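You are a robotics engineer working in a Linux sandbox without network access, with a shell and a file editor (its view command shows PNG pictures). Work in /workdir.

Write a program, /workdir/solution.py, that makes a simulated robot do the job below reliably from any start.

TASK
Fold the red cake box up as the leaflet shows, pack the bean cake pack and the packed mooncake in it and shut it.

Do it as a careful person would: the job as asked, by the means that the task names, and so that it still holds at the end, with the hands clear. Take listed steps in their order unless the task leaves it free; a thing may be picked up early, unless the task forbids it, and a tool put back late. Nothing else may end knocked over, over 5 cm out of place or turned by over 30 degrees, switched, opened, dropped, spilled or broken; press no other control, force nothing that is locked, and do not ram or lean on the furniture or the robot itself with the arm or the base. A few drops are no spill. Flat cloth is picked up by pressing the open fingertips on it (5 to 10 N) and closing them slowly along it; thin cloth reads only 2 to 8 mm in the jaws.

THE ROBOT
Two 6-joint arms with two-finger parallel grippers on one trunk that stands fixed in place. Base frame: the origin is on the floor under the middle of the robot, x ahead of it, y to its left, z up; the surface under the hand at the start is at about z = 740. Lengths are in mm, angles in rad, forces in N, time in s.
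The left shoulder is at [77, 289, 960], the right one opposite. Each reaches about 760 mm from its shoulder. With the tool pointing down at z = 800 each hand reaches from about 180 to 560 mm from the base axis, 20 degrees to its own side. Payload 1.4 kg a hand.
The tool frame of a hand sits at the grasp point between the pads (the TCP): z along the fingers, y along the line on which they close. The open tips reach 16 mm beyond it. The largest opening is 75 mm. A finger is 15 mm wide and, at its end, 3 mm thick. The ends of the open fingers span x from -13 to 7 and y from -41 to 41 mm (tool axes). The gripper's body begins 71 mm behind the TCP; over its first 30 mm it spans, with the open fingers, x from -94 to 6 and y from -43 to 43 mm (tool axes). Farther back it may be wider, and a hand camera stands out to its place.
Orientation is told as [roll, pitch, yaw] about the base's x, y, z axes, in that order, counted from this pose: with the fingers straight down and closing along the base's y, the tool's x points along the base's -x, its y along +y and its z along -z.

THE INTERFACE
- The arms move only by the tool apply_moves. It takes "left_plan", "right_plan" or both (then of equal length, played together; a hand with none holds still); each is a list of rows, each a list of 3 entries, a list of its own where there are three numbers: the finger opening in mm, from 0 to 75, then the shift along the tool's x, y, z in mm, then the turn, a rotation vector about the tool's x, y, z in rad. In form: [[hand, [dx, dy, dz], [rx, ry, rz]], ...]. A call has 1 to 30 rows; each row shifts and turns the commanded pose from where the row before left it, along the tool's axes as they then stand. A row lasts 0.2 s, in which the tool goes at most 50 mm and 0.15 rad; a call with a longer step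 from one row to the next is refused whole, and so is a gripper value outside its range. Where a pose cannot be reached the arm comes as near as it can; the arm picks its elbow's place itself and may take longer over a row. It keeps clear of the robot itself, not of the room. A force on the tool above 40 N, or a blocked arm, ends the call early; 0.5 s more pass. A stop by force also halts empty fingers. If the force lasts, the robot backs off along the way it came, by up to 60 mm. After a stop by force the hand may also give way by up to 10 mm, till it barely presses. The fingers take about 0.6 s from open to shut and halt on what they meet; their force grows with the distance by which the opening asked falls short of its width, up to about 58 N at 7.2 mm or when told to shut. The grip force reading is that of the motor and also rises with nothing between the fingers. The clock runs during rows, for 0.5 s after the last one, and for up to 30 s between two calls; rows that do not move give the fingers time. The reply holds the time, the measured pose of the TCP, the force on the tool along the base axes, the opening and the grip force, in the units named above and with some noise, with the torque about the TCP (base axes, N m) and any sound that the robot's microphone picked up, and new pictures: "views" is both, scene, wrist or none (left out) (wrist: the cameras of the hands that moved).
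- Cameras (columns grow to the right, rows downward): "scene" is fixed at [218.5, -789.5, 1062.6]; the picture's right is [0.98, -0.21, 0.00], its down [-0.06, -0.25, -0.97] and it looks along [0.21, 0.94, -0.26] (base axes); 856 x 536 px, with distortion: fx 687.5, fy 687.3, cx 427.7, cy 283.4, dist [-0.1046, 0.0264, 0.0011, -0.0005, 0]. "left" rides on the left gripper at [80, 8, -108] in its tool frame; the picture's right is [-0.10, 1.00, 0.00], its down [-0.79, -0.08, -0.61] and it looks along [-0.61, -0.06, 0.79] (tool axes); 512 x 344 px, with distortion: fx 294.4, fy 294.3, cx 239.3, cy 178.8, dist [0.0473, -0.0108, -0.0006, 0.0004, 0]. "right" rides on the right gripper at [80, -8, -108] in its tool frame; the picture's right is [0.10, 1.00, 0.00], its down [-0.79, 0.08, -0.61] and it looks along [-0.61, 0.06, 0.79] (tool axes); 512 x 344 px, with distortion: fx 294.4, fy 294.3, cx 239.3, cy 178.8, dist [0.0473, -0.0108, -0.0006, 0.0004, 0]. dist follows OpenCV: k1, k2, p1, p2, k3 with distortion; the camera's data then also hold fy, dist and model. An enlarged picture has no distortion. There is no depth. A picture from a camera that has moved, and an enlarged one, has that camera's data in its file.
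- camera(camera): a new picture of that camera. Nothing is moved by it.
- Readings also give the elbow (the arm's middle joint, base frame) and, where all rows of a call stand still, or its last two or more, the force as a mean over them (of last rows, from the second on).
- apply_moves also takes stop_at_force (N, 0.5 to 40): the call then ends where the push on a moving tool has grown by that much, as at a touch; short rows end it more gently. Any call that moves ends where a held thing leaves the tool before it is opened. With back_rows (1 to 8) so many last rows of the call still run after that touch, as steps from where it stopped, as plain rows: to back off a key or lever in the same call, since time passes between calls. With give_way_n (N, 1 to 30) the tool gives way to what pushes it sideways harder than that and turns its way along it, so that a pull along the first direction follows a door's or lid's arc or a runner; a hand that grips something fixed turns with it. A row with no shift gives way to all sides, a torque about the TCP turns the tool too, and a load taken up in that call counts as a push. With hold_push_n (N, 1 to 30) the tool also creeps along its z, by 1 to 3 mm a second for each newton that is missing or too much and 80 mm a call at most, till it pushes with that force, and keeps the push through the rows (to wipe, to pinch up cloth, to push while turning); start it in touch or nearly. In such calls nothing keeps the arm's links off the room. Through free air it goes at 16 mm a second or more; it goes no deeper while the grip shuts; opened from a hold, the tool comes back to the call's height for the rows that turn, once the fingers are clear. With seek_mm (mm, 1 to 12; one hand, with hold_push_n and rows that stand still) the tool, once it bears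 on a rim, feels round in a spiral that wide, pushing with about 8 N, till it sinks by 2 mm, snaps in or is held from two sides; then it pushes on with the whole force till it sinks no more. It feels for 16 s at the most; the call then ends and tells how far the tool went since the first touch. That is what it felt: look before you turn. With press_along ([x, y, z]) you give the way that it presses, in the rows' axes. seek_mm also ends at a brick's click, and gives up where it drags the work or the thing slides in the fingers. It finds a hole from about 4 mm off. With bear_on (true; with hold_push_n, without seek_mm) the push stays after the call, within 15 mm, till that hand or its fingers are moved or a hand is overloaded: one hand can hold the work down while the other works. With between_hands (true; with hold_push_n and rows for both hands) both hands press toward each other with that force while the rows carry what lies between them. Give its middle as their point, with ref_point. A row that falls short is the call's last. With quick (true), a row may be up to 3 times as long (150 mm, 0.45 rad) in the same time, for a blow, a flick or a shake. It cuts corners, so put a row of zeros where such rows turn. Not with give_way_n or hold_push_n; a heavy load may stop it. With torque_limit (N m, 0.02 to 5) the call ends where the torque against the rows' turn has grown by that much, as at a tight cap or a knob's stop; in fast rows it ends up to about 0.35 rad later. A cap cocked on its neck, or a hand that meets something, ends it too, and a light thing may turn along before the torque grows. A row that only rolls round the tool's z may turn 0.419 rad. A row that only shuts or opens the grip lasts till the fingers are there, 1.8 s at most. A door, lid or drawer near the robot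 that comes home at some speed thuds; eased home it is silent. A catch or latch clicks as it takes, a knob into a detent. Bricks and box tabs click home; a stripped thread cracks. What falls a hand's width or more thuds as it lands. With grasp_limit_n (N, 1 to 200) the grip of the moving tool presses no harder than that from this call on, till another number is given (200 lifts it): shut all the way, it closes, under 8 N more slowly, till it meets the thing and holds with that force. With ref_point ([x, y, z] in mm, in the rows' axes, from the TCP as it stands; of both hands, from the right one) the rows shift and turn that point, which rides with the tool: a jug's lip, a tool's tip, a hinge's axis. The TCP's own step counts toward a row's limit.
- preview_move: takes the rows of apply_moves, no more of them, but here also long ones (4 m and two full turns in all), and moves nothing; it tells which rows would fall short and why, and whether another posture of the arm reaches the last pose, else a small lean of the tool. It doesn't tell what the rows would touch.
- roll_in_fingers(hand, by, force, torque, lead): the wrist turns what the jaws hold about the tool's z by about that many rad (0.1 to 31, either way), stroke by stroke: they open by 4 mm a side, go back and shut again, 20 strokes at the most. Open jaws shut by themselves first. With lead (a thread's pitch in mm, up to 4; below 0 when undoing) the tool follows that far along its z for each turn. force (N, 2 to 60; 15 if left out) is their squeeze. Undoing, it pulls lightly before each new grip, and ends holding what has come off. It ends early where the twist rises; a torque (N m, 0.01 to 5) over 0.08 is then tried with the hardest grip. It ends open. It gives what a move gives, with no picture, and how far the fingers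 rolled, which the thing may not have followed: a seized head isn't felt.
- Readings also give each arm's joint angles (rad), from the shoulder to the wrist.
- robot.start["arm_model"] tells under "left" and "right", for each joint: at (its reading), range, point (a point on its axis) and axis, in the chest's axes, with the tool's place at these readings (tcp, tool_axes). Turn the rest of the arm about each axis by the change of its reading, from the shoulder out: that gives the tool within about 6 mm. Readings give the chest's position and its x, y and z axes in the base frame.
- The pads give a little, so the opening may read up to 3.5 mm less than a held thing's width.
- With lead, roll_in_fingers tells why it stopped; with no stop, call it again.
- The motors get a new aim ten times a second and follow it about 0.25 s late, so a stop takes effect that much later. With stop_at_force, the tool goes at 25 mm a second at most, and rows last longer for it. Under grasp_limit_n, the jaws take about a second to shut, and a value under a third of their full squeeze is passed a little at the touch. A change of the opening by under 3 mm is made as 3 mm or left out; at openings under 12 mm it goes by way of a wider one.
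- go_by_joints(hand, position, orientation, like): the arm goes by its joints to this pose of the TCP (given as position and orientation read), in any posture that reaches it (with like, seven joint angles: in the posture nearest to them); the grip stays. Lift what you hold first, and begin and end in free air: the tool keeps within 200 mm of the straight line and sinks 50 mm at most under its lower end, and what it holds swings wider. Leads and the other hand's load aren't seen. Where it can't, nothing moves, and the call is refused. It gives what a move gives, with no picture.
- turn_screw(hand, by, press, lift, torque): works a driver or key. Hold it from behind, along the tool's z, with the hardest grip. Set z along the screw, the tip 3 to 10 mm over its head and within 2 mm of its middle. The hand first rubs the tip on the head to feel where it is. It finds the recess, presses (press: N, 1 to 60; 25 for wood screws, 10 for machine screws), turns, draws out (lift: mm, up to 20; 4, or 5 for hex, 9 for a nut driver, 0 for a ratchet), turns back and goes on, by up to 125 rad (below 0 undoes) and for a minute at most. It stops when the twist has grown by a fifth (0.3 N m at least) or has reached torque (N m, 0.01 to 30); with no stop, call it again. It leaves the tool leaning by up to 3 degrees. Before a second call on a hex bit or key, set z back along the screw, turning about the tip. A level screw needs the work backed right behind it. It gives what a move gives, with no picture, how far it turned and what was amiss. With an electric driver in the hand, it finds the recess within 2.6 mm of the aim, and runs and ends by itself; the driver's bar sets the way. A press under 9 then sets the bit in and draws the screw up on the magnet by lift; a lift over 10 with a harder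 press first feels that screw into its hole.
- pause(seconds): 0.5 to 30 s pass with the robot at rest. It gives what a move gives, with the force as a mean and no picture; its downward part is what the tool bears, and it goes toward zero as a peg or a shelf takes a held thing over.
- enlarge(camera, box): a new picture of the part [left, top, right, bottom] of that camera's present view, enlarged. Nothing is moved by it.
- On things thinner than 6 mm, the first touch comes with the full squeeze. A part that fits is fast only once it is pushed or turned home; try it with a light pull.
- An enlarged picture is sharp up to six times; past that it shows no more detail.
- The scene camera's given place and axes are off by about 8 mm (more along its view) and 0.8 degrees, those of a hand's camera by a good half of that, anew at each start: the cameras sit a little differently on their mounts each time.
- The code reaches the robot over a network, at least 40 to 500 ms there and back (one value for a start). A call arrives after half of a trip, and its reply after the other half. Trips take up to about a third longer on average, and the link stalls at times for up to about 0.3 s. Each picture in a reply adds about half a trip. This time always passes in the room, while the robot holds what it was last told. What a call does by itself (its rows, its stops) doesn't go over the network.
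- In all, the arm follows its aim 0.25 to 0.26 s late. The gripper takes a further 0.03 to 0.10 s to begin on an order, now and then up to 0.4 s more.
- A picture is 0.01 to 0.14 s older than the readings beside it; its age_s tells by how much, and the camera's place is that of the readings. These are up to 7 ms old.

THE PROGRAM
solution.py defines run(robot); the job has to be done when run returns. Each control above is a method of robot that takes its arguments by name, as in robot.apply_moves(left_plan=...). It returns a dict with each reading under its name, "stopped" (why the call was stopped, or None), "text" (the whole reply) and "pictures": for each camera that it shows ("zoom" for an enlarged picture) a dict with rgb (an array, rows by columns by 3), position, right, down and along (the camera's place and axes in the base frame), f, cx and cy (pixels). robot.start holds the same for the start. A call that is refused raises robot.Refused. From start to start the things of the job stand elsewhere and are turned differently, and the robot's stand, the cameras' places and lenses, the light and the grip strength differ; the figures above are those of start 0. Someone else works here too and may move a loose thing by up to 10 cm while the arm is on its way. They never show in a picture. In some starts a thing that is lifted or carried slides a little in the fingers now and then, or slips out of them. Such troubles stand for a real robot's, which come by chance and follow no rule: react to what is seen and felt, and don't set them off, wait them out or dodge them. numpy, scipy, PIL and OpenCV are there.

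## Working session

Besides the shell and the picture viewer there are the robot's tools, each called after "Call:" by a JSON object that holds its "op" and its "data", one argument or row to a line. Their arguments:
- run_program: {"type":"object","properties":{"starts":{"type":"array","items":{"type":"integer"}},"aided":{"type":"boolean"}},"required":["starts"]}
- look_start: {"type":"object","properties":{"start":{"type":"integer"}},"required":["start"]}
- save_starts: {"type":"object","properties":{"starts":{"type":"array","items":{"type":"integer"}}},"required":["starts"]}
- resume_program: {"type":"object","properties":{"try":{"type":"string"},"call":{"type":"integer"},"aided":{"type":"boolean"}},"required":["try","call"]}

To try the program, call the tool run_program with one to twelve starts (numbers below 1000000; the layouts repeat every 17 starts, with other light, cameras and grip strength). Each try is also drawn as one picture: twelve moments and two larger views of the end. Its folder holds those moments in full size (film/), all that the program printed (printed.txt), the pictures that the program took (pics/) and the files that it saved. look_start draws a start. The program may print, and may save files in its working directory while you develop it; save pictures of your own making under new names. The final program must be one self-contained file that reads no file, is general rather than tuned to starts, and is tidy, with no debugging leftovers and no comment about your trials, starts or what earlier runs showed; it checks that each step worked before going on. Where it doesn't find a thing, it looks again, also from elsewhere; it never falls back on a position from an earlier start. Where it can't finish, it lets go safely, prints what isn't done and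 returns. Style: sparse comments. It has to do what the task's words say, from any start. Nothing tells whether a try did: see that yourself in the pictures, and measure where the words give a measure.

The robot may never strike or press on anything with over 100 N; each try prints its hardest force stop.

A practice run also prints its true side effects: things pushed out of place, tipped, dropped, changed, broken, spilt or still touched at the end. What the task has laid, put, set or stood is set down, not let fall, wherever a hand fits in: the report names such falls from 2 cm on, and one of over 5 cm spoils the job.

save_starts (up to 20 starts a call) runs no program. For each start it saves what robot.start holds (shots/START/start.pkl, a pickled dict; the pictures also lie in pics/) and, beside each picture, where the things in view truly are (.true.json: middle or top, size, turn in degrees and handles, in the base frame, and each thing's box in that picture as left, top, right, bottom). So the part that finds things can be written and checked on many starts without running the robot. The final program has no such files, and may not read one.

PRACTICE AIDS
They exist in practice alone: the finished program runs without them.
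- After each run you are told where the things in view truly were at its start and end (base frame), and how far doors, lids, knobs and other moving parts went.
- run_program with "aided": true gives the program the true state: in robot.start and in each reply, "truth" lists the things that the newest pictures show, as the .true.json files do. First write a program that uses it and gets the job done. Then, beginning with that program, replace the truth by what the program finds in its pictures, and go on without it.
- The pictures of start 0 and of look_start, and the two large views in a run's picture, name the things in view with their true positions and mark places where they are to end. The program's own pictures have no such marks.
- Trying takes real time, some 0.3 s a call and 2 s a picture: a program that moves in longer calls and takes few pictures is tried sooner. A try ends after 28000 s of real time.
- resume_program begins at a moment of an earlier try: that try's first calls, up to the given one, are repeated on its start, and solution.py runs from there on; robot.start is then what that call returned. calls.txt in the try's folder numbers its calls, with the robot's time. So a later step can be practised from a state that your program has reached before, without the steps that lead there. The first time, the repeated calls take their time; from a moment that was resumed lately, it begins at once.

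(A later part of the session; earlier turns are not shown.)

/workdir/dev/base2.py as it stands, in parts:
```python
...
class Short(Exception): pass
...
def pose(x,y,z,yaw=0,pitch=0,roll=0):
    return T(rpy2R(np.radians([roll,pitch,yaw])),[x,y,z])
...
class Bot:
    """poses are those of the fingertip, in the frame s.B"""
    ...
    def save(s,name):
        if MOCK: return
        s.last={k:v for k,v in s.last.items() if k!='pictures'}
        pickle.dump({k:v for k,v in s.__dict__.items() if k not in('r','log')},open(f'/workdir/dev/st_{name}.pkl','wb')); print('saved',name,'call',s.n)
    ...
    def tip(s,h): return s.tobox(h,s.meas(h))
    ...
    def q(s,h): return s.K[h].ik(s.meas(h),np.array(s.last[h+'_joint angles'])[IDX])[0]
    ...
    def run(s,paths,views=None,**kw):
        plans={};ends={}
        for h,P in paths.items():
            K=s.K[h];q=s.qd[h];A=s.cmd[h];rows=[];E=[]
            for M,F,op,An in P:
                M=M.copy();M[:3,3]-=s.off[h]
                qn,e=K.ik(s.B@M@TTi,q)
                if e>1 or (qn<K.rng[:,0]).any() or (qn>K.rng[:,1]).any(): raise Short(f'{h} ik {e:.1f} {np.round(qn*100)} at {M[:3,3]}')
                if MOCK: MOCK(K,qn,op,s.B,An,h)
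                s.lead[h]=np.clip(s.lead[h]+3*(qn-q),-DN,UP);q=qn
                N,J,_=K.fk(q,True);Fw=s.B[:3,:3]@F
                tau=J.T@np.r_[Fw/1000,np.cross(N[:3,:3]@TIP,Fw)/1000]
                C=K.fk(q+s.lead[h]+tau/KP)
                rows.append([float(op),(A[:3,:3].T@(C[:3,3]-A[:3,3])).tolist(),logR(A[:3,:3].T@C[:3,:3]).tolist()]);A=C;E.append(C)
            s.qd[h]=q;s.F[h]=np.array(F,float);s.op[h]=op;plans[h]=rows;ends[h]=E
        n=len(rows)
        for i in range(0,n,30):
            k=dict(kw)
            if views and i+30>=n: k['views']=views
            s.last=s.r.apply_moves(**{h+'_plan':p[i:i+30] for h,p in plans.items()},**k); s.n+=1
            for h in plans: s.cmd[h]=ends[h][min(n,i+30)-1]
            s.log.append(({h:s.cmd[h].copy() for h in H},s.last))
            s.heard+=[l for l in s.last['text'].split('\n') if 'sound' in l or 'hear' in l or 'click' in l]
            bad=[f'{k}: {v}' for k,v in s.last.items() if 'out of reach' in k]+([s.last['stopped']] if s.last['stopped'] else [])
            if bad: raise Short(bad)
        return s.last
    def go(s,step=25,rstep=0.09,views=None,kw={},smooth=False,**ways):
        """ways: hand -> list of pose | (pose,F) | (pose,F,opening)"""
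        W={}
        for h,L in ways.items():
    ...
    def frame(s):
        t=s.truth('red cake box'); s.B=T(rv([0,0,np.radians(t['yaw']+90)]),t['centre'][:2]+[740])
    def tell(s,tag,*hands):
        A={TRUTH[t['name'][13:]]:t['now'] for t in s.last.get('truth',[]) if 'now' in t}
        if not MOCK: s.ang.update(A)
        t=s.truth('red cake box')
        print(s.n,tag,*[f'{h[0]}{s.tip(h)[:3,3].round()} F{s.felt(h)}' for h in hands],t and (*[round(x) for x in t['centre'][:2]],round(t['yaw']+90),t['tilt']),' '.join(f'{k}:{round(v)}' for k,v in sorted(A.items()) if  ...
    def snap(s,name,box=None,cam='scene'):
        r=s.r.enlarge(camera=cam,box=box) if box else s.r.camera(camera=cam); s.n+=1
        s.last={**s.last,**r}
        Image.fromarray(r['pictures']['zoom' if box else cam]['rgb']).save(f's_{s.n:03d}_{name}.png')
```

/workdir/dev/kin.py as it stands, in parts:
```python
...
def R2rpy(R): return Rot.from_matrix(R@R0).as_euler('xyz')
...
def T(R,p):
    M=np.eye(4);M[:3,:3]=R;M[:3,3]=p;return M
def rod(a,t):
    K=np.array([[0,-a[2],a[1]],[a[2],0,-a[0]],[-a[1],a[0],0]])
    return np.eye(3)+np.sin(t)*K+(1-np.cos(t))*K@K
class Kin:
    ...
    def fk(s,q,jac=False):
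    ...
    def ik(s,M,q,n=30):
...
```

```bash
cd /workdir; cat dev/boxm.py dev/mock.py dev/steps.py dev/cam0.py dev/sheet.py
```

```text
import numpy as np
from kin import *
def rect(u0,u1,v0,v1): return [(u0,v0),(u1,v0),(u1,v1),(u0,v1)]
def mirror(P,su=1,sv=1): return [(u*su,v*sv) for u,v in P]
EAR=[(64.5,85),(127,85),(124.5,115),(111,140),(67.5,140),(64.5,137)]
WING=[(131,77),(243,77),(218,133),(180,133),(165,124),(150,112),(138,98),(132,86)]
TUCK=[(249.5,-72),(290,-72),(299.5,-69),(307,-62),(309.5,-52),(309.5,52),(307,62),(299.5,69),(290,72),(249.5,72)]
# name: parent, point on hinge (u,v), outward direction, outline in the flat blank
PAN={'base':(None,None,None,rect(-61.5,61.5,-88.2,88.2)),
 'front':('base',(-61.5,0),(-1,0),rect(-129.3,-61.5,-85,85)),
 'back':('base',(61.5,0),(1,0),rect(61.5,129.6,-85,85)),
 'lid':('back',(129.6,0),(1,0),rect(129.6,249.5,-77,77)),
 'tuck':('lid',(249.5,0),(1,0),TUCK)}
for _n,_s in (('l',1),('r',-1)):
    PAN[_n+'fe']=('front',(0,85*_s),(0,_s),mirror(EAR,-1,_s))
    PAN[_n+'be']=('back',(0,85*_s),(0,_s),mirror(EAR,1,_s))
    PAN[_n+'wing']=('lid',(0,77*_s),(0,_s),mirror(WING,1,_s))
    PAN[_n+'out']=('base',(0,88.2*_s),(0,_s),mirror(rect(-62.7,62.7,88.2,156.3),1,_s))
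    PAN[_n+'top']=(_n+'out',(0,156.3*_s),(0,_s),mirror(rect(-60,60,156.3,163.1),1,_s))
    PAN[_n+'in']=(_n+'top',(0,163.1*_s),(0,_s),mirror([(-58.5,163.1),(58.5,163.1),(55.5,227.5),(-55.5,227.5)],1,_s))
TRUTH={'front wall':'front','back wall':'back','lid':'lid','tuck flap':'tuck'}
for _n,_w in (('l','left'),('r','right')):
    TRUTH.update({_w+' front ear':_n+'fe',_w+' back ear':_n+'be',_w+' lid wing':_n+'wing',_w+' outer wall':_n+'out',_w+' wall top':_n+'top',_w+' inner wall':_n+'in'})
def frames(A):
    """flat-blank coordinates (mid plane z=0) -> box frame"""
    F={'base':T(np.eye(3),[0,0,1.5])}
    for n,(par,p,d,_) in PAN.items():
        if par:
            R=rod(np.array([d[1],-d[0],0.]),np.radians(A.get(n,0)));p=np.array([*p,0.])
            F[n]=F[par]@T(R,p-R@p)
    return F
def pt(A,n,u,v,w=0): return (frames(A)[n]@[u,v,w,1])[:3]
def sdist(P,poly):
    poly=np.array(poly,float);a=poly;b=np.roll(poly,-1,0);e=b-a
    d=P[:,None,:2]-a;t=np.clip((d*e).sum(2)/(e*e).sum(1),0,1);r=np.linalg.norm(d-t[...,None]*e,axis=2).min(1)
    c=e[:,0]*d[...,1]-e[:,1]*d[...,0];ins=(c>=0).all(1)|(c<=0).all(1)
    return np.hypot(np.where(ins,0,r),P[:,2])-1.5
def hand(op):
    """tool-frame points: part -> (points, radius)"""
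    f=[]
    for h in np.arange(0,76,4):
        t=3+.2*h if h<20 else 7+(h-20)*.35; x0=-7-.37*h if h<16 else -13-(h-16)*1.3
        for x in np.linspace(x0,6,int((6-x0)/5)+2):
            for y in (0,t/2,t):
                f+=[(x,s*(op/2+y),16-h) for s in (1,-1)]
    f=np.array(f);g=np.mgrid[-94:7:6.25,-43:44:7.16,-101:-70:7.5].reshape(3,-1).T
    return dict(tip=(f[f[:,2]>-5],0),fing=(f[f[:,2]<=-5],0),body=(g,0),cam=(np.array([[80.,0,-108]]),20),stick=(np.linspace([6,0,-100],[75,0,-115],10),7),
       j6=(np.linspace([-44,0,-110],[-44,0,-240],14),32))
def clear(K,q,op,B,A):
    M,J,P=K.fk(q,True);M=np.linalg.inv(B)@M;H={k:(p@M[:3,:3].T+M[:3,3],r) for k,(p,r) in hand(op).items()}
    Bi=np.linalg.inv(B);w=(M@[-44,0,-166,1])[:3];ax=Bi[:3,:3]@J[3:,4];ax=ax*np.sign(ax@(w-(Bi@[*P[0],1])[:3]))
    H['j5']=(np.linspace(w,w+60*ax,6),32);F=frames(A);o={}
    for k,(p,r) in H.items():
        o[k,'table']=p[:,2].min()-r
        for n,f in F.items(): o[k,n]=sdist((p-f[:3,3])@f[:3,:3],PAN[n][3]).min()-r
    return o
"""python3 dev/mock.py START [state]: kinematic dry run of solution.py with a crude body / hand-hand check"""
import sys,os,pickle,json,glob,runpy,traceback; sys.path.insert(0,'/workdir/dev')
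from kin import *
import base2
def handpts(op):
    P=[((80,0,-108),25),((45,0,-95),10)]
    for y in (-1,1):
        for x in (0,-44,-88): P+=[((x,y*37,-77),7),((x,y*37,-96),7)]
        P+=[((0,y*(op/2+2),14),3),((0,y*(op/2+6),-25),8),((-40,y*(op/2+6),-25),8)]
    P+=[((-44,0,-130),32),((-44,0,-180),32)]
    return np.array([p for p,r in P],float),np.array([r for p,r in P],float)
def parts(K,q,op):
    M,J,P=K.fk(q,True);A=J[3:].T
    tp=lambda L:np.array(L,float)@M[:3,:3].T+M[:3,3]
    seg=lambda a,b,n=6:a+np.linspace(0,1,n)[:,None]*(b-a)
    w=tp([[-44,0,-166]])[0]
    return dict(cam=(tp([[80,0,-108]]),25),stick=(tp([[55,0,-98],[30,0,-92]]),12),body=(tp([[x,y,z] for x in(0,-44,-88) for y in(-37,0,37) for z in(-77,-96)]),15),
      fing=(tp([[x,y*op/2,z] for x,z in((0,14),(0,-25),(-40,-25)) for y in(-1,1)]),10),j6=(seg(tp([[-44,0,-110]])[0],w,4),36),
      j5=(seg(w,w+A[4]*np.sign(A[4]@(w-P[0]))*60,4),45),j4=(seg(w,P[3],4),42),fore=(seg(P[3],P[2],12),46))
WARN={}
class Mock:
    class Refused(Exception): pass
    def __init__(s,n,state):
        s.start=pickle.load(open(f'/workdir/shots/{n}/start.pkl','rb'));s.K={h:Kin(s.start,h) for h in base2.H}
        tr={}
        for f in glob.glob(f'/workdir/shots/{n}/pics/*.true.json'):
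            j=json.load(open(f))
            for t in (j if isinstance(j,list) else j.get('things',j)): tr[t['name']]=t
        s.start['truth']=list(tr.values());s.L=dict(s.start)
        s.cmd={h:T(rpy2R(s.L[h+'_orientation']),s.L[h+'_position']) for h in base2.H}
        if state:
            d=pickle.load(open(f'/workdir/dev/st_{state}.pkl','rb'));s.L={**s.L,**d['last']};s.cmd=d['cmd'];s.start=s.L
        s.op={h:s.L[h+'_opening'] for h in base2.H};s.n=0;s.t=0;s.q={h:np.array(s.L[h+'_joint angles'])[IDX] for h in base2.H}
    def apply_moves(s,left_plan=None,right_plan=None,**kw):
        s.n+=1;warn={}
        for i in range(len(left_plan or right_plan)):
            s.t+=.2
            for h,p in (('left',left_plan),('right',right_plan)):
                if p:
                    assert np.linalg.norm(p[i][1])<=50 and np.linalg.norm(p[i][2])<=.15,('row too long',h,p[i])
                    s.cmd[h]=s.cmd[h]@T(rv(p[i][2]),p[i][1]);s.op[h]=p[i][0]
            W={}
            for h in base2.H:
                P,r=handpts(s.op[h]);P=P@s.cmd[h][:3,:3].T+s.cmd[h][:3,3];W[h]=P,r
                d=(np.hypot(np.maximum(P[:,0]-166,0),np.maximum(P[:,2]-835,0))-r).min()
                if d<3: warn[h+' body']=min(d,warn.get(h+' body',9))
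            for h in base2.H: s.q[h]=s.K[h].ik(s.cmd[h],s.q[h],6)[0]
            a,b=[parts(s.K[h],s.q[h],s.op[h]) for h in base2.H]
            d,m,n=min((np.linalg.norm(a[m][0][:,None]-b[n][0],axis=2).min()-a[m][1]-b[n][1],m,n) for m in a for n in b)
            if d<5: warn[m+'-'+n]=min(d,warn.get(m+'-'+n,99))
        s.L=dict(s.L,stopped=None,text='');s.t+=.5
        for h in base2.H:
            q,e=s.K[h].ik(s.cmd[h],np.array(s.L[h+'_joint angles'])[IDX]);j=np.zeros(7);j[IDX]=q
            if e>1: warn[h+' cmd reach']=e
            s.L.update({h+'_position':s.cmd[h][:3,3].tolist(),h+'_orientation':R2rpy(s.cmd[h][:3,:3]).tolist(),h+'_joint angles':j.tolist(),h+'_opening':s.op[h]})
        key=where()
        for k,v in warn.items(): WARN[key,k]=min(WARN.get((key,k),999),round(v))
        return s.L
    def pause(s,seconds): return s.L
    def camera(s,camera): return dict(s.L,pictures={camera:{'rgb':np.zeros((9,9,3),np.uint8)}})
    def enlarge(s,camera,box): return {'pictures':{'zoom':{'rgb':np.zeros((9,9,3),np.uint8)}}}
def where(): return ' '.join(f'{f.name[:6]}:{f.lineno}' for f in traceback.extract_stack() if 'solution' in f.filename or 'steps' in f.filename)
def check(K,q,op,B,A,h):
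    for (a,n),d in base2.clear(K,q,op,B,A).items():
        if d<(-2.5 if a=='tip' else 1 if a=='fing' else 6): k=(where(),f'{h[0]} {a}-{n}');WARN[k]=min(WARN.get(k,99),round(d))
os.makedirs('/tmp/mock',exist_ok=True);os.chdir('/tmp/mock');base2.MOCK=check
m=Mock(int(sys.argv[1]),sys.argv[2] if len(sys.argv)>2 else None)
sys.stdout=open('/tmp/mock/out.txt','w')
try: runpy.run_path('/workdir/solution.py')['run'](m)
except Exception as e: print('FAIL',[f'{os.path.basename(f.filename)}:{f.lineno}' for f in traceback.extract_tb(e.__traceback__)[3:]],repr(e),file=sys.stderr)
G={}
for (w,k),v in WARN.items(): G.setdefault(w,[]).append(f'{k} {v}')
for w,L in G.items(): print('!!',w,'|',', '.join(L),file=sys.stderr)
print('calls',m.n,'time',round(m.t),file=sys.stderr)
from base2 import *
import base2
ZB=[250,200,570,400]
def drag(b,h,X,Y,yaw=0,u0=20,F=6):
    b.go(**{h:[(pose(u0,0,40),None,70),pose(u0,0,3),(None,[0,0,-F])]},step=20)
    Bn=T(rv([0,0,np.radians(yaw)]),[X,Y,740]);M=np.linalg.inv(b.B)@Bn@pose(u0,0,3)
    d=M[:3,3]-[u0,0,3];d=d/max(np.linalg.norm(d),1)*F*.7
    b.go(**{h:[(None,d+[0,0,-F]),(M,d+[0,0,-F]),(None,[0,0,-F]),None]},step=12)
    b.tell('dragged',h);print(M[:3,3])
    M[2,3]=40;b.go(**{h:M},views='scene');b.frame()
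    if base2.MOCK: b.B=Bn
    b.tell('drag',h)
import numpy as np, cv2
from kin import *
class Cam:
    def __init__(s,p):
        s.rgb=p['rgb']; R=np.array([p['right'],p['down'],p['along']]).T
        s.T=T(Rot.from_matrix(R).as_matrix(),p['position'])
        s.f=p['f'];s.fy=p.get('fy',p['f']);s.cx=p['cx'];s.cy=p['cy'];s.d=np.array(p.get('dist',np.zeros(5)),float)
    def proj(s,P,Tc=None):
        Tc=s.T if Tc is None else Tc
        Q=(np.asarray(P,float)-Tc[:3,3])@Tc[:3,:3]
        z=np.maximum(Q[...,2],1e-3);x=Q[...,0]/z;y=Q[...,1]/z;r=np.minimum(x*x+y*y,2.0);k1,k2,p1,p2,k3=s.d
        g=1+k1*r+k2*r*r+k3*r**3
        return np.stack([s.f*(x*g+2*p1*x*y+p2*(r+2*x*x))+s.cx,s.fy*(y*g+p1*(r+2*y*y)+2*p2*x*y)+s.cy],-1)
def rect(c,B,Tc=None,sc=2.5,z=3,ur=(-150,330),vr=(-250,250)):
    u=np.arange(ur[1],ur[0],-1/sc);v=np.arange(vr[1],vr[0],-1/sc)
    U,V=np.meshgrid(u,v,indexing='ij');P=np.stack([U,V,U*0+z],-1)@B[:3,:3].T+B[:3,3]
    m=c.proj(P,Tc).astype(np.float32)
    return cv2.remap(c.rgb,m[...,0],m[...,1],cv2.INTER_CUBIC)
import sys,glob,os
from PIL import Image,ImageDraw
run=sorted(glob.glob('/workdir/runs/*'))[-1] if sys.argv[1]=='last' else glob.glob(f'/workdir/runs/{sys.argv[1]}*')[0]
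pat=sys.argv[2] if len(sys.argv)>2 else 's_*.png'
nc=int(sys.argv[3]) if len(sys.argv)>3 else 3
fs=sorted(glob.glob(f'{run}/{pat}'))
if len(sys.argv)>4: fs=eval('fs['+sys.argv[4]+']')
w=int(sys.argv[5]) if len(sys.argv)>5 else min(700,1500//nc);h=int(w*.63)
W=Image.new('RGB',(w*nc,h*((len(fs)+nc-1)//nc)))
for i,f in enumerate(fs):
    im=Image.open(f).convert('RGB').resize((w,h),Image.LANCZOS);ImageDraw.Draw(im).text((3,3),os.path.basename(f)[:-4],fill=(255,255,0));W.paste(im,((i%nc)*w,(i//nc)*h))
W.save('/tmp/a.png');print(run,len(fs))
```

```bash
cd /workdir; ls shots/11 shots/11/pics; ls pics | head -30; ls runs/024_start11; cat shots/11/pics/*scene*.true.json | head -c 3500
```

```text
shots/11:
pics
start.pkl

shots/11/pics:
000_left.json
000_left.png
000_left.true.json
000_right.json
000_right.png
000_right.true.json
000_scene.json
000_scene.png
000_scene.true.json
calls.txt
film
film.png
pics
printed.txt
solution.py
{"time_s": 0.0, "things": [{"name": "red cake box", "centre": [298.0, -2.0, 741.0], "size": [176.0, 123.0, 3.0], "yaw": -90.0, "tilt": 0, "foot_top_z": [740.0, 743.0], "box": [419, 343, 507, 386]}, {"name": "bean cake pack", "centre": [460.0, -225.0, 750.0], "size": [75.0, 48.0, 20.0], "yaw": -129.0, "tilt": 0, "foot_top_z": [740.0, 760.0], "box": [401, 304, 440, 324]}, {"name": "red cake box inside", "top": [302.0, -2.0, 743.0], "size": [132.0, 96.0], "yaw": -90.0}, {"name": "packed mooncake", "centre": [354.0, -341.0, 751.0], "size": [55.0, 55.0, 22.0], "yaw": 140.0, "tilt": 0, "foot_top_z": [740.0, 762.0], "box": [464, 295, 496, 312]}, {"name": "red cake box left inner wall", "centre": [296.0, 195.0, 741.0], "handles": [[296.0, 221.0, 741.0]], "moves": "turns", "axis": [1.0, 0.01, 0.0], "pivot": [296.0, 161.0, 741.0], "now": 0.0, "shut_open": [90.0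, 0.0], "box": [394, 395, 475, 424]}, {"name": "red cake box right inner wall", "centre": [299.0, -198.0, 741.0], "handles": [[299.0, -224.0, 741.0]], "moves": "turns", "axis": [-1.0, -0.01, 0.0], "pivot": [299.0, -165.0, 741.0], "now": 0.0, "shut_open": [90.0, 0.0], "box": [458, 321, 518, 337]}, {"name": "red cake box right wall top", "centre": [299.0, -161.0, 741.0], "moves": "turns", "axis": [-1.0, -0.01, 0.0], "pivot": [299.0, -158.0, 741.0], "now": 0.0, "shut_open": [90.0, 0.0], "box": [457, 331, 513, 337]}, {"name": "red cake box left wall top", "centre": [296.0, 158.0, 741.0], "moves": "turns", "axis": [1.0, 0.01, 0.0], "pivot": [296.0, 155.0, 741.0], "now": 0.0, "shut_open": [90.0, 0.0], "box": [406, 393, 476, 405]}, {"name": "red cake box right outer wall", "centre": [298.0, -124.0, 741.0], "moves": "turns", "axis": [-1.0, -0.01, 0.0], "pivot": [298.0, -90.0, 741.0], "now": 0.0, "shut_open": [90.0, 0.0], "box": [447, 332, 515, 351]}, {"name": "red cake box right back ear", "centre": [393.0, -113.0, 741.0], "handles": [[389.0, -135.0, 741.0]], "moves": "turns", "axis": [-1.0, -0.01, 0.0], "pivot": [394.0, -86.0, 741.0], "now": 0.0, "shut_open": [90.0, 0.0], "box": [414, 331, 452, 344]}, {"name": "red cake box left outer wall", "centre": [297.0, 121.0, 741.0], "moves": "turns", "axis": [1.0, 0.01, 0.0], "pivot": [297.0, 87.0, 741.0], "now": 0.0, "shut_open": [90.0, 0.0], "box": [404, 377, 487, 405]}, {"name": "red cake box right front ear", "centre": [204.0, -115.0, 741.0], "handles": [[208.0, -137.0, 741.0]], "moves": "turns", "axis": [-1.0, -0.01, 0.0], "pivot": [202.0, -87.0, 741.0], "now": -0.0, "shut_open": [90.0, 0.0], "box": [510, 341, 524, 352]}, {"name": "red cake box left back ear", "centre": [391.0, 112.0, 741.0], "handles": [[387.0, 133.0, 741.0]], "moves":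 "turns", "axis": [1.0, 0.01, 0.0], "pivot": [393.0, 84.0, 741.0], "now": 0.0, "shut_open": [90.0, 0.0], "box": [378, 372, 417, 390]}, {"name": "red cake box left front ear", "centre": [202.0, 110.0, 741.0], "handles": [[206.0, 132.0, 741.0]], "moves": "turns", "axis": [1.0, 0.01, 0.0], "pivot": [201.0, 83.0, 741.0], "now": -0.0, "shut_open": [90.0, 0.0], "box": [482, 386, 500, 402]}, {"name": "red cake box right lid wing", "centre": [488.0, -103.0, 741.0], "handles": [[501.0, -128.0, 741.0]], "moves": "turns", "axis": [-1.0, -0.01, 0.0], "pivot": [486.0, -77.0, 741.0], "now": 0.0, "shut_open": [90.0, 0.0], "box": [375, 327, 411, 341]}, {"name": "red cake box left lid wing", "centre": [487.0, 102.0, 741.0], "handles": [[499.0, 128.0, 741.0]], "moves": "turns", "axis": [1.0, 0.01, 0.0], "pivot": [485.0, 77.0, 741.0], "no
```

View /workdir/start0/pics/000_scene.png

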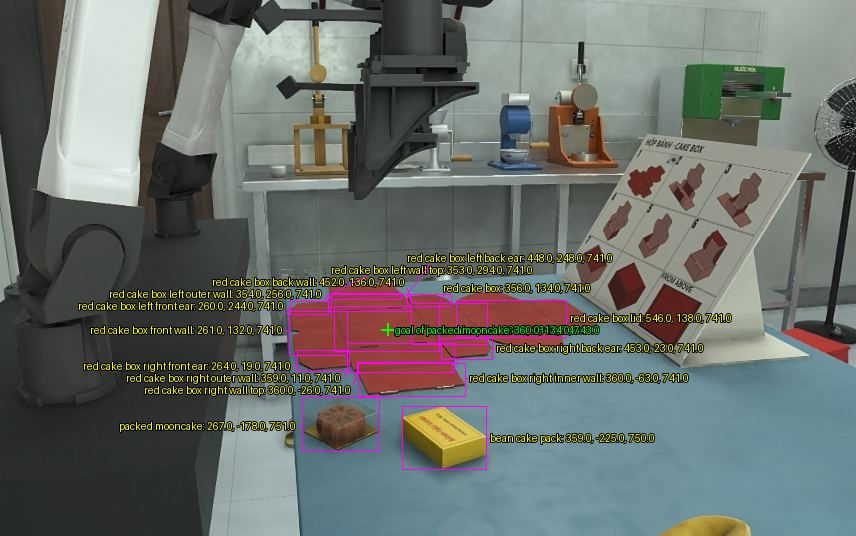

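```bash
cd /workdir; cat > /tmp/r1.py <<'E'
import sys,pickle; sys.path.insert(0,'/workdir/dev')
from base2 import *
st=pickle.load(open('shots/11/start.pkl','rb'));K={h:Kin(st,h) for h in H}
def ok(h,M):
    k=K[h];q,e=k.ik(M@TTi,k.q0,60);return e<1 and min((q-k.rng[:,0]).min(),(k.rng[:,1]-q).min())>.05,q
for yaw,roll in((-66,3),(-66,10),(-90,3)):
  for Y in (0,50):
    o=[]
    for p in(0,-10,-20,-30):
        X=200
        while X<450 and ok('left',pose(X+246,Y+102,740,yaw,p,roll))[0]: X+=5
        o.append(X-5)
    print(yaw,roll,Y,o)
print(K['left'].rng)
E
python3 /tmp/r1.py; sed -n 1,40p runs/024_start11/printed.txt | cut -c1-220
```

```text
-66 3 0 [285, 320, 355, 385]
-66 3 50 [305, 340, 370, 395]
-66 10 0 [305, 345, 380, 410]
-66 10 50 [330, 365, 395, 420]
-90 3 0 [305, 325, 340, 355]
-90 3 50 [325, 340, 350, 360]
[[-2.6  3. ]
 [-1.5  2.1]
 [ 0.   3.1]
 [-1.5  1.5]
 [ 0.   3.1]
 [-2.1  2.1]]
0 -3 -3 6 down [65.  -0.8] [ 0.1 -3.9] edge [52.6 -0.2] [ 7.2 -2.9] | [52.7  3.9] [6.5 3.9] 2.5 | [51.8 10.7] [6.7 2.9] 8.7 rest 0.5 [298.0, -2.0] -90.0
0 -3 8 6 down [65.6 -0.8] [ 0.1 -3. ] edge [52.4 -0.4] [ 7.1 -1.2] | [52.5  7. ] [6.3 2.9] 4.5 | [51.7 10.2] [6.6 3.1] 7.5 rest 0.5 [298.0, -2.0] -90.0
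50 9 9 6 down [65.2  0.3] [ 0.2 -2.7] edge [52.1  1.1] [ 7.3 -2.4] | [52.6  6.7] [6.6 1.2] 4.2 | [52.4  8.2] [6.2 3.3] 5.5 rest 0.5 [298.0, -2.0] -90.0
0 -3 -3 3.5 down [63.6 -0.6] [-0.1 -3.7] edge [52.3 -0.1] [ 7.1 -2. ] | [53.8  3.6] [4.  4.8] 2.3 | [52.4 11.6] [4.2 4.6] 9.6 rest 0.0 [298.0, -2.0] -90.0
0 -3 8 3.5 down [62.  -0.9] [-0.1 -3.3] edge [51.8  0.4] [ 7.  -2.2] | [53.6  5.4] [3.8 4.4] 2.4 | [47.8 15.5] [3.5 3.2] 0.0 rest 0.0 [298.0, -2.0] -90.0
50 9 9 3.5 down [65.2  0.2] [ 0.2 -2.5] edge [52.1  0.9] [ 7.3 -1.3] | [53.3  7. ] [4.  2.2] 4.0 | [53.  10.2] [3.6 5.6] 7.0 rest 0.3 [298.0, -2.0] -90.0
0 -3 18 6 down [64.2 -0.8] [-0.1 -1.8] edge [51.9  0.1] [ 7.1 -1.8] | [53.1  6.4] [5.7 4.2] 2.3 | [52.5  9.7] [5.9 4.5] 4.9 rest 0.4 [298.0, -2.0] -90.0
50 9 25 6 down [65.1  0.1] [ 0.  -2.1] edge [52.   0.9] [ 7.3 -1.4] | [53.7  7.7] [5.6 3.6] 3.5 | [53.1  9.7] [6.  3.3] 5.3 rest 0.6 [298.0, -2.0] -90.0
0 -3 -3 6 down [64.2 -0.5] [-0.1 -1.2] edge [52.4  0.1] [7.  1.5] | [52.   8.1] [6.3 3.4] 7.1 | [51. 13.] [6.3 5.6] 11.9 rest 0.0 [298.0, -2.0] -90.0
0 -3 8 6 down [64.3 -0.7] [ 0.  -1.1] edge [52.  -0.1] [ 7.1 -1.6] | [52.4  6.5] [5.8 5.1] 3.2 | [51.6  9.3] [6.1 5.4] 5.6 rest 0.7 [298.0, -2.0] -90.0
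50 9 9 6 down [65.6  0.3] [ 0. -2.] edge [51.8  1.1] [6.8 0.1] | [51.8  7.2] [6.1 3.1] 4.9 | [51.4 10.8] [6. 4.] 8.2 rest 0.2 [298.0, -2.0] -90.0
```

```bash
cd /workdir; cat > solution.py <<'E'
import sys; sys.path.insert(0,'/workdir/dev')
from steps import *
def run(robot):
    b=Bot(robot); b.frame()
    n=np.array([.913,.408,0]); E=np.array([233,99.4,0])
    HOLD=lambda z:pose(-10,-30,z,90,-30)
    def at(p,yaw=-66,pi=-10): return pose(*p,yaw,pi,3)
    b.go(left=(at(E+12*n+[0,0,50]),None,0),right=(HOLD(50),None,0))
    b.go(left=[at(E+12*n+[0,0,4]),(at(E+12*n+[0,0,1]),[0,0,-3])],right=[HOLD(6),(None,[0,0,-16])],step=10,views='scene')
    b.tell('down','left','right'); z0=b.tip('left')[2,3]
    b.go(left=[(at(E+[0,0,z0]),[0,0,-3]-3*n),(None,[0,0,-3]-7*n)],step=4); p0=b.tip('left')[:3,3]; b.tell('edge','left')
    r0=p0[0]-61.5
    def arc(a,fp,ft=1.,r=r0,yaw=-66,dv=0):
        A=np.radians(a);rad=np.array([np.cos(A),0,np.sin(A)]);tan=np.array([-np.sin(A),0,np.cos(A)])
        return at(np.array([61.5,p0[1]+dv,p0[2]])+r*rad,yaw),-fp*(n[0]*rad+[0,n[1],0])+ft*tan,None,{'back':a}
    b.go(left=[arc(0,6,0),arc(2,6),arc(4,6),arc(8,6)],step=4,views='scene'); b.tell('8','left')
    for a,f in((20,5),(35,3.5),(50,2),(60,1)):
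        b.go(left=[arc(x,f) for x in (a-10,a-5,a)],step=8,views='scene'); b.tell(a,'left')
    b.go(left=[arc(70,0,r=r0*.92),arc(80,0,r=r0*.88,yaw=-75)],step=8,views='scene'); b.tell(80,'left'); b.snap('80')
    b.go(left=[arc(60,0,0,r=r0*.88),arc(50,0,0,r=r0*.92,dv=20),arc(50,0,0,r=r0*.92,dv=70)],step=12,views='scene'); b.tell('rest','left')
    b.save('a1')
E
python3 dev/mock.py 11
```

```text
!! run:11 | l tip-table -19
!! run:16 | l tip-table -34, l fing-lwing -1, l fing-table -11, l fing-lid -1
!! run:18 | l tip-table -14, l fing-lid -1, l fing-lwing -1, l body-tuck -1, l body-lid -1, l body-lwing 1
!! run:19 | l fing-lid -1, l fing-lwing -1, l body-lid -1, l body-tuck -1, l body-lwing -1, l j6-lid -14, l j6-tuck -16, l j5-tuck -21, l j6-lwing -8
!! run:20 | l fing-lid -1, l fing-lwing -1, l body-lid -1, l body-tuck -1, l body-lwing -1, l j6-lid -5, l j6-tuck -6, l j6-lwing -1, l j5-tuck -15
calls 10 time 25
```

```bash
cd /workdir; python3 - <<'E'
s=open('dev/base2.py').read()
s=s.replace("            if bad: raise Short(bad)\n        return s.last","""            if bad: raise Short(bad)
        if MOCK:
            for h in H:
                M=s.K[h].fk(s.qd[h]);s.last={**s.last,h+'_position':M[:3,3].tolist(),h+'_orientation':R2rpy(M[:3,:3]).tolist()}
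        return s.last""")
open('dev/base2.py','w').write(s)
E
python3 dev/mock.py 11
```

```text
!! run:18 | l fing-tuck 0
!! run:19 | l fing-tuck -1, l fing-lid 0, l body-tuck 0, l fing-lwing 0
!! run:20 | l fing-lid -1, l fing-tuck -1, l fing-lwing -1, l body-tuck 1
calls 10 time 23
```

```bash
cd /workdir; sed -i 's/+r\*rad,yaw),-fp/+r*rad,yaw,np.interp(a,[15,50],[-10,-30])),-fp/; s/,yaw=-75)/)/' solution.py; python3 dev/mock.py 11
```

```text
calls 10 time 23
```

Call:
{"op": "run_program", "data": {
  "starts": [11],
  "aided": true
}}

```text
start 11: the program ran to its end; ended at 28 s after 11 calls; force stops 0; side effects: gift is still touched; picture: runs/025_start11/film.png
truly, at the start (base frame, mm): red cake box middle [298.0, -2.0, 741.0], turned -90.0 degrees; bean cake pack middle [460.0, -225.0, 750.0], turned -129.0 degrees; red cake box inside top [302.0, -2.0, 743.0], turned -90.0 degrees; packed mooncake middle [354.0, -341.0, 751.0], turned 140.0 degrees; red cake box left inner wall middle [296.0, 195.0, 741.0], turned to 0.0 degrees (shut 90.0, open 0.0); red cake box right inner wall middle [299.0, -198.0, 741.0], turned to 0.0 degrees (shut 90.0, open 0.0); red cake box right wall top middle [299.0, -161.0, 741.0], turned to 0.0 degrees (shut 90.0, open 0.0); red cake box left wall top middle [296.0, 158.0, 741.0], turned to 0.0 degrees (shut 90.0, open 0.0); red cake box right outer wall middle [298.0, -124.0, 741.0], turned to 0.0 degrees (shut 90.0, open 0.0); red cake box right back ear middle [393.0, -113.0, 741.0], turned to 0.0 degrees (shut 90.0, open 0.0); red cake box left outer wall middle [297.0, 121.0, 741.0], turned to 0.0 degrees (shut 90.0, open 0.0); red cake box right front ear middle [204.0, -115.0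, 741.0], turned to -0.0 degrees (shut 90.0, open 0.0); red cake box left back ear middle [391.0, 112.0, 741.0], turned to 0.0 degrees (shut 90.0, open 0.0); red cake box left front ear middle [202.0, 110.0, 741.0], turned to -0.0 degrees (shut 90.0, open 0.0); red cake box right lid wing middle [488.0, -103.0, 741.0], turned to 0.0 degrees (shut 90.0, open 0.0); red cake box left lid wing middle [487.0, 102.0, 741.0], turned to 0.0 degrees (shut 90.0, open 0.0)
truly, at the end (base frame, mm): red cake box middle [297.0, -2.0, 741.0], turned -90.0 degrees; bean cake pack middle [460.0, -225.0, 750.0], turned -129.0 degrees; red cake box inside top [301.0, -2.0, 743.0], turned -90.0 degrees; red cake box right outer wall middle [298.0, -124.0, 742.0], turned to 0.0 degrees (shut 90.0, open 0.0); red cake box front wall middle [202.0, -2.0, 742.0], turned to 0.0 degrees (shut 90.0, open 0.0); red cake box right front ear middle [204.0, -115.0, 742.0], turned to 0.0 degrees (shut 90.0, open 0.0); red cake box back wall middle [393.0, -1.0, 742.0], turned to 0.4 degrees (shut 90.0, open 0.0); red cake box right wall top middle [299.0, -162.0, 742.0], turned to -0.0 degrees (shut 90.0, open 0.0); red cake box right back ear middle [392.0, -113.0, 742.0], turned to -0.0 degrees (shut 90.0, open 0.0); red cake box left lid wing middle [487.0, 102.0, 742.0], turned to 0.5 degrees (shut 90.0, open 0.0); red cake box left back ear middle [391.0, 112.0, 742.0], turned to -0.0 degrees (shut 90.0, open 0.0); red cake box right inner wall middle [299.0, -198.0, 742.0], turned to -0.0 degrees (shut 90.0, open 0.0); red cake box left outer wall middle [296.0, 121.0, 742.0], turned to 0.0 degrees (shut 90.0, open 0.0); red cake box left front ear middle [202.0, 110.0, 742.0], turned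 to 0.0 degrees (shut 90.0, open 0.0); red cake box left wall top middle [296.0, 158.0, 742.0], turned to -0.0 degrees (shut 90.0, open 0.0); red cake box left inner wall middle [296.0, 195.0, 742.0], turned to -0.0 degrees (shut 90.0, open 0.0)
truly, parts that move: red cake box left inner wall turns from 90 (shut) to 0 (open) degrees: 0 at the start, 0 to 0 on the way, -0 at the end; red cake box right inner wall turns from 90 (shut) to 0 (open) degrees: 0 at the start, 0 to 0 on the way, -0 at the end; red cake box right wall top turns from 90 (shut) to 0 (open) degrees: 0 at the start, 0 to 0 on the way, -0 at the end; red cake box left wall top turns from 90 (shut) to 0 (open) degrees: 0 at the start, 0 to 0 on the way, -0 at the end; red cake box right outer wall turns from 90 (shut) to 0 (open) degrees: 0 at the start, 0 to 0 on the way, 0 at the end; red cake box right back ear turns from 90 (shut) to 0 (open) degrees: 0 at the start, 0 to 0 on the way, -0 at the end; red cake box left outer wall turns from 90 (shut) to 0 (open) degrees: 0 at the start, 0 to 0 on the way, 0 at the end; red cake box right front ear turns from 90 (shut) to 0 (open) degrees: -0 at the start, -0 to -0 on the way, 0 at the end
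2 down l[243. 104.   1.] F[ 0.2 -0.5 -4.3] r[-14. -34.   3.] F[  0.1   1.2 -19.2] (298, -2, 0, 0) 
3 edge l[230.  98.   1.] F[-6.3 -3.  -2.4] (297, -2, 0, 0) 
4 8 l[230.  98.  23.] F[-6.7 -2.8  3.4] (297, -2, 0, 0) back:4 lid:4 lwing:4
5 20 l[222.  99.  56.] F[-5.7 -2.7  1. ] (297, -2, 0, 0) back:11 lid:10 lwing:6
6 35 l[171.  95.  86.] F[ 0.  -0.4  1.1] (297, -2, 0, 0) 
7 50 l[153.  97. 122.] F[ 0.1 -0.4  0.6] (297, -2, 0, 0) 
8 60 l[134.  97. 142.] F[-0.5  0.5  0.8] (297, -2, 0, 0) 
9 80 l[ 80. 100. 145.] F[ 0.4 -0.4 -0.7] (297, -2, 0, 0) 
11 rest l[161. 168. 119.] F[-1.2  0.5  2.6] (297, -2, 0, 0) 
saved a1 call 11
```

```bash
cd /workdir; cat > solution.py <<'E'
import sys; sys.path.insert(0,'/workdir/dev')
from steps import *
def run(robot):
    b=Bot(robot); b.frame(); h='left'; U=198; L=56; HV=77
    def at(r,z,lean): return pose(U,HV+r,z,0,0,-lean)@T(np.eye(3),[0,3,0])
    def P(): 
        p=(b.tip(h)@T(np.eye(3),[0,-3,0]))[:3,3];return np.array([p[1]-HV,p[2]])
    def A(): 
        t=b.truth('red cake box left lid wing'); return t['now'] if t else -99
    b.go(left=(at(66,60,0),None,0),right=(pose(190,-20,40,0,-10,40),None,0))
    b.go(right=[pose(190,-20,3,0,-10,40),(None,[0,0,-16])],step=10,views='both')
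    for l0,fp,am in[(-3,6,16),(-3,4,16),(-3,9,14),(-12,6,16),(6,6,16)]:
        b.go(left=[at(64,15,l0),at(64,3,l0),(at(64,0,l0),[0,0,-3])],step=6); z0=P()[1]; print(l0,fp,'down',P(),end=' ')
        b.go(left=[(at(L-3,z0,l0),[0,-3,-3]),(None,[0,-7,-3])],step=4); r0,z1=P(); print('edge',P(),end=' ')
        def arc(a):
            a=np.radians(a);ft=min(a*4.5,1.5)
            return at(r0-L+L*np.cos(a),z1+L*np.sin(a),l0),[0,-fp*np.cos(a)-ft*np.sin(a),-fp*np.sin(a)+ft*np.cos(a)]
        b.go(left=[arc(0),arc(am)],step=8); t0=b.last['time']; print('|',P(),A(),end=' ')
        for s in(.5,.5,.5,1,2,4):
            b.last=robot.pause(seconds=s); print(f"{b.last['time']-t0:.1f}:{A()}",end=' ')
        print(P())
        b.go(left=[at(66,z1+L*.28,l0),at(66,15,l0)])
    b.go(left=at(70,100,0),right=[None,pose(190,-20,60,0,-10,40)])
```

```text
bash: warning: here-document at line 74 delimited by end-of-file (wanted `E')
```

```bash
cd /workdir; tail -3 solution.py; python3 dev/mock.py 11
```

```text
        print(P())
        b.go(left=[at(66,z1+L*.28,l0),at(66,15,l0)])
    b.go(left=at(70,100,0),right=[None,pose(190,-20,60,0,-10,40)])calls 23 time 41
```

Call:
{"op": "run_program", "data": {
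  "starts": [11],
  "aided": true
}}

```text
start 11: the program ran to its end; ended at 113 s after 53 calls; force stops 0; side effects: none; picture: runs/026_start11/film.png
truly, at the start (base frame, mm): red cake box middle [298.0, -2.0, 741.0], turned -90.0 degrees; bean cake pack middle [460.0, -225.0, 750.0], turned -129.0 degrees; red cake box inside top [302.0, -2.0, 743.0], turned -90.0 degrees; packed mooncake middle [354.0, -341.0, 751.0], turned 140.0 degrees; red cake box left inner wall middle [296.0, 195.0, 741.0], turned to 0.0 degrees (shut 90.0, open 0.0); red cake box right inner wall middle [299.0, -198.0, 741.0], turned to 0.0 degrees (shut 90.0, open 0.0); red cake box right wall top middle [299.0, -161.0, 741.0], turned to 0.0 degrees (shut 90.0, open 0.0); red cake box left wall top middle [296.0, 158.0, 741.0], turned to 0.0 degrees (shut 90.0, open 0.0); red cake box right outer wall middle [298.0, -124.0, 741.0], turned to 0.0 degrees (shut 90.0, open 0.0); red cake box right back ear middle [393.0, -113.0, 741.0], turned to 0.0 degrees (shut 90.0, open 0.0); red cake box left outer wall middle [297.0, 121.0, 741.0], turned to 0.0 degrees (shut 90.0, open 0.0); red cake box right front ear middle [204.0, -115.0, 741.0], turned to -0.0 degrees (shut 90.0, open 0.0); red cake box left back ear middle [391.0, 112.0, 741.0], turned to 0.0 degrees (shut 90.0, open 0.0); red cake box left front ear middle [202.0, 110.0, 741.0], turned to -0.0 degrees (shut 90.0, open 0.0); red cake box right lid wing middle [488.0, -103.0, 741.0], turned to 0.0 degrees (shut 90.0, open 0.0); red cake box left lid wing middle [487.0, 102.0, 741.0], turned to 0.0 degrees (shut 90.0, open 0.0)
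truly, at the end (base frame, mm): red cake box middle [298.0, -2.0, 742.0], turned -90.0 degrees; bean cake pack middle [460.0, -225.0, 750.0], turned -129.0 degrees; red cake box inside top [302.0, -2.0, 743.0], turned -90.0 degrees; packed mooncake middle [354.0, -341.0, 751.0], turned 140.0 degrees; red cake box lid middle [487.0, -1.0, 741.0], turned to 0.0 degrees (shut 90.0, open 0.0); red cake box right lid wing middle [488.0, -103.0, 742.0], turned to 0.1 degrees (shut 90.0, open 0.0); red cake box back wall middle [393.0, -1.0, 742.0], turned to -0.0 degrees (shut 90.0, open 0.0); red cake box left lid wing middle [487.0, 101.0, 744.0], turned to 5.2 degrees (shut 90.0, open 0.0); red cake box tuck flap middle [577.0, 0.0, 742.0], turned to 0.0 degrees (shut 90.0, open 0.0); red cake box right back ear middle [392.0, -114.0, 742.0], turned to 0.0 degrees (shut 90.0, open 0.0); red cake box left back ear middle [391.0, 111.0, 742.0], turned to 0.0 degrees (shut 90.0, open 0.0); red cake box right outer wall middle [298.0, -124.0, 742.0], turned to 0.0 degrees (shut 90.0, open 0.0); red cake box left wall top middle [297.0, 158.0, 742.0], turned to -0.0 degrees (shut 90.0, open 0.0); red cake box left outer wall middle [297.0, 121.0, 742.0], turned to 0.0 degrees (shut 90.0, open 0.0); red cake box left inner wall middle [297.0, 195.0, 742.0], turned to 0.0 degrees (shut 90.0, open 0.0); red cake box right wall top middle [298.0, -162.0, 742.0], turned to -0.0 degrees (shut 90.0, open 0.0)
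truly, parts that move: red cake box left inner wall turns from 90 (shut) to 0 (open) degrees: 0 at the start, 0 to 0 on the way, 0 at the end; red cake box right inner wall turns from 90 (shut) to 0 (open) degrees: 0 at the start, 0 to 0 on the way, 0 at the end; red cake box right wall top turns from 90 (shut) to 0 (open) degrees: 0 at the start, 0 to 0 on the way, -0 at the end; red cake box left wall top turns from 90 (shut) to 0 (open) degrees: 0 at the start, 0 to 0 on the way, -0 at the end; red cake box right outer wall turns from 90 (shut) to 0 (open) degrees: 0 at the start, 0 to 0 on the way, 0 at the end; red cake box right back ear turns from 90 (shut) to 0 (open) degrees: 0 at the start, 0 to 0 on the way, 0 at the end; red cake box left outer wall turns from 90 (shut) to 0 (open) degrees: 0 at the start, 0 to 0 on the way, 0 at the end; red cake box right front ear turns from 90 (shut) to 0 (open) degrees: -0 at the start, -0 to -0 on the way, -0 at the end
-3 6 down [64.6 -0.6] edge [52.3  0.4] | [51.2 11.5] 10.0 1.3:10.1 2.5:10.3 3.8:10.4 5.5:10.6 8.3:10.9 13.1:11.4 [51.1 13. ]
-3 4 down [64.4 -0.4] edge [52.1 -0.2] | [53.   8.2] 6.0 1.2:6.2 2.5:6.5 3.8:6.7 5.5:6.9 8.3:7.4 13.0:8.1 [52.5 10. ]
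-3 9 down [64.2 -0.6] edge [52.3 -0.3] | [50.8  7.2] 5.1 1.3:5.2 2.5:5.3 3.8:5.4 5.5:5.5 8.3:5.8 13.1:6.2 [50.1  8.2]
-12 6 down [63.4 -1.8] edge [51.5 -0.9] | [49.  15.8] 16.5 1.2:16.5 2.5:16.6 3.8:16.6 5.6:16.6 8.3:16.7 13.1:16.8 [49.  16.1]
6 6 down [65.2  0.5] edge [51.2  1.5] | [50.3 11.9] 13.7 1.2:13.8 2.5:14.0 3.7:14.2 5.5:14.4 8.2:14.8 13.0:15.4 [50.  13.2]
```

```bash
cd /workdir; cat >> dev/steps.py <<'E'
def edge_lift(b,h,p,out,L,yaw,name,amax=42,fp=6,ft=1.5,l0=-8,l1=-25,pitch=0,other={}):
    """p: point on the free edge (u,v); out: unit outward direction; L: distance to the hinge"""
    out=np.array([*out,0.]);up=np.array([0,0,1.]);P=np.array([*p,0.]);s=np.sign(out@[-np.sin(np.radians(yaw)),np.cos(np.radians(yaw)),0])
    O=T(np.eye(3),[0,3*s,0]);Oi=np.linalg.inv(O);ax=np.cross(out,up)
    def at(r,z,lean): return T(rod(ax,np.radians(-lean))@pose(0,0,0,yaw,pitch)[:3,:3],P+r*out+z*up)@O
    def now(): q=(b.tip(h)@Oi)[:3,3]-P;return np.array([q@out,q[2]])
    b.go(**{h:[(at(10,40,l0),None,0),at(9,12,l0)]})
    b.go(**{h:[at(8,3,l0),(at(8,0,l0),-3*up)]},step=6);z0=now()[1];print('down',now(),end=' ')
    b.go(**{h:[(at(-3,z0,l0),-3*up-3*out),(None,-3*up-7*out)]},step=4);r0,z1=now();print('edge',now())
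    def arc(a):
        A=np.radians(a);rad=np.cos(A)*out+np.sin(A)*up;tan=np.cos(A)*up-np.sin(A)*out
        return at(r0-L+L*np.cos(A),z1+L*np.sin(A),l0+(l1-l0)*a/amax),-fp*rad+min(a/19,1)*ft*tan,None,{name:a}
    b.go(**{h:[arc(a) for a in np.linspace(0,amax,8)]},step=8,views='scene');b.tell('lifted',h);print(arc(amax)[0][:3,3],now())
    A=np.radians(amax)
    b.go(**{h:[at(r0-L+L*np.cos(A)+3,z1+L*np.sin(A),l1),(at(r0+6,z1+L*np.sin(A),l0),None,None,{name:amax-20}),at(r0+20,z1+L*np.sin(A),l0)]},step=8,views='scene');b.tell('rest',h)
E
cat > solution.py <<'E'
import sys; sys.path.insert(0,'/workdir/dev')
from steps import *
def run(robot):
    b=Bot(robot); b.frame()
    H1=lambda z:pose(195,-45,z,0,-10,45)
    b.go(left=(pose(198,143,70,0,0,8),None,0),right=(H1(40),None,0))
    b.go(right=[H1(4),(None,[0,0,-16])],step=10)
    edge_lift(b,'left',(198,133),(0,1),56,0,'lwing')
    HOLD=lambda z:pose(-10,-30,z,90,-30)
    W=lambda u,v,z,r=-58:pose(u,v,z,0,0,r)
    b.go(right=[H1(10),H1(50),HOLD(50)],left=[W(198,150,40,-30),W(198,150,30),W(198,150,15)])
    b.go(right=[HOLD(6),(None,[0,0,-16])],left=[W(198,140,6),W(198,135,5)],step=10,views='scene');b.tell('ready','left')
    b.go(left=[(W(198,100,5),[0,-1,0]),(W(198,80,8),[0,-1,0]),(W(198,55,14),[0,-1,0])],step=8,views='scene');b.tell('under','left');b.snap('under')
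    def arc(a,r=135,v=55):
        A=np.radians(a);return W(61.5+r*np.cos(A),v,r*np.sin(A),np.interp(a,[40,80],[-58,-45])),np.array([-np.sin(A),0,np.cos(A)])*1.2,None,{'back':a+4}
    for a in (30,55,80):
        b.go(left=[arc(a-20),arc(a-10),arc(a)],step=12,views='scene');b.tell(a,'left')
    b.snap('80')
    b.go(left=[arc(60),arc(40),arc(33),arc(33,v=160)],views='scene');b.tell('rest','left')
    b.save('a1')
E
python3 dev/mock.py 11
```

```text
FAIL ['base2.py:88', 'base2.py:46'] Short('left ik 1.2 [ 43. 154.  12. 160. 181.  44.] at [198.  130.2  18.1]')
calls 5 time 10
```

```bash
cd /workdir; sed -i "s/56,0,'lwing')/56,0,'lwing',pitch=-12)/" solution.py; python3 dev/mock.py 11
```

```text
!! run:13 | l fing-lwing -1
!! run:17 | l fing-lid -1, l fing-lwing -1, l body-lwing 2
!! run:19 | l fing-lid -1, l fing-lwing -1, l body-lwing 2
calls 15 time 36
```

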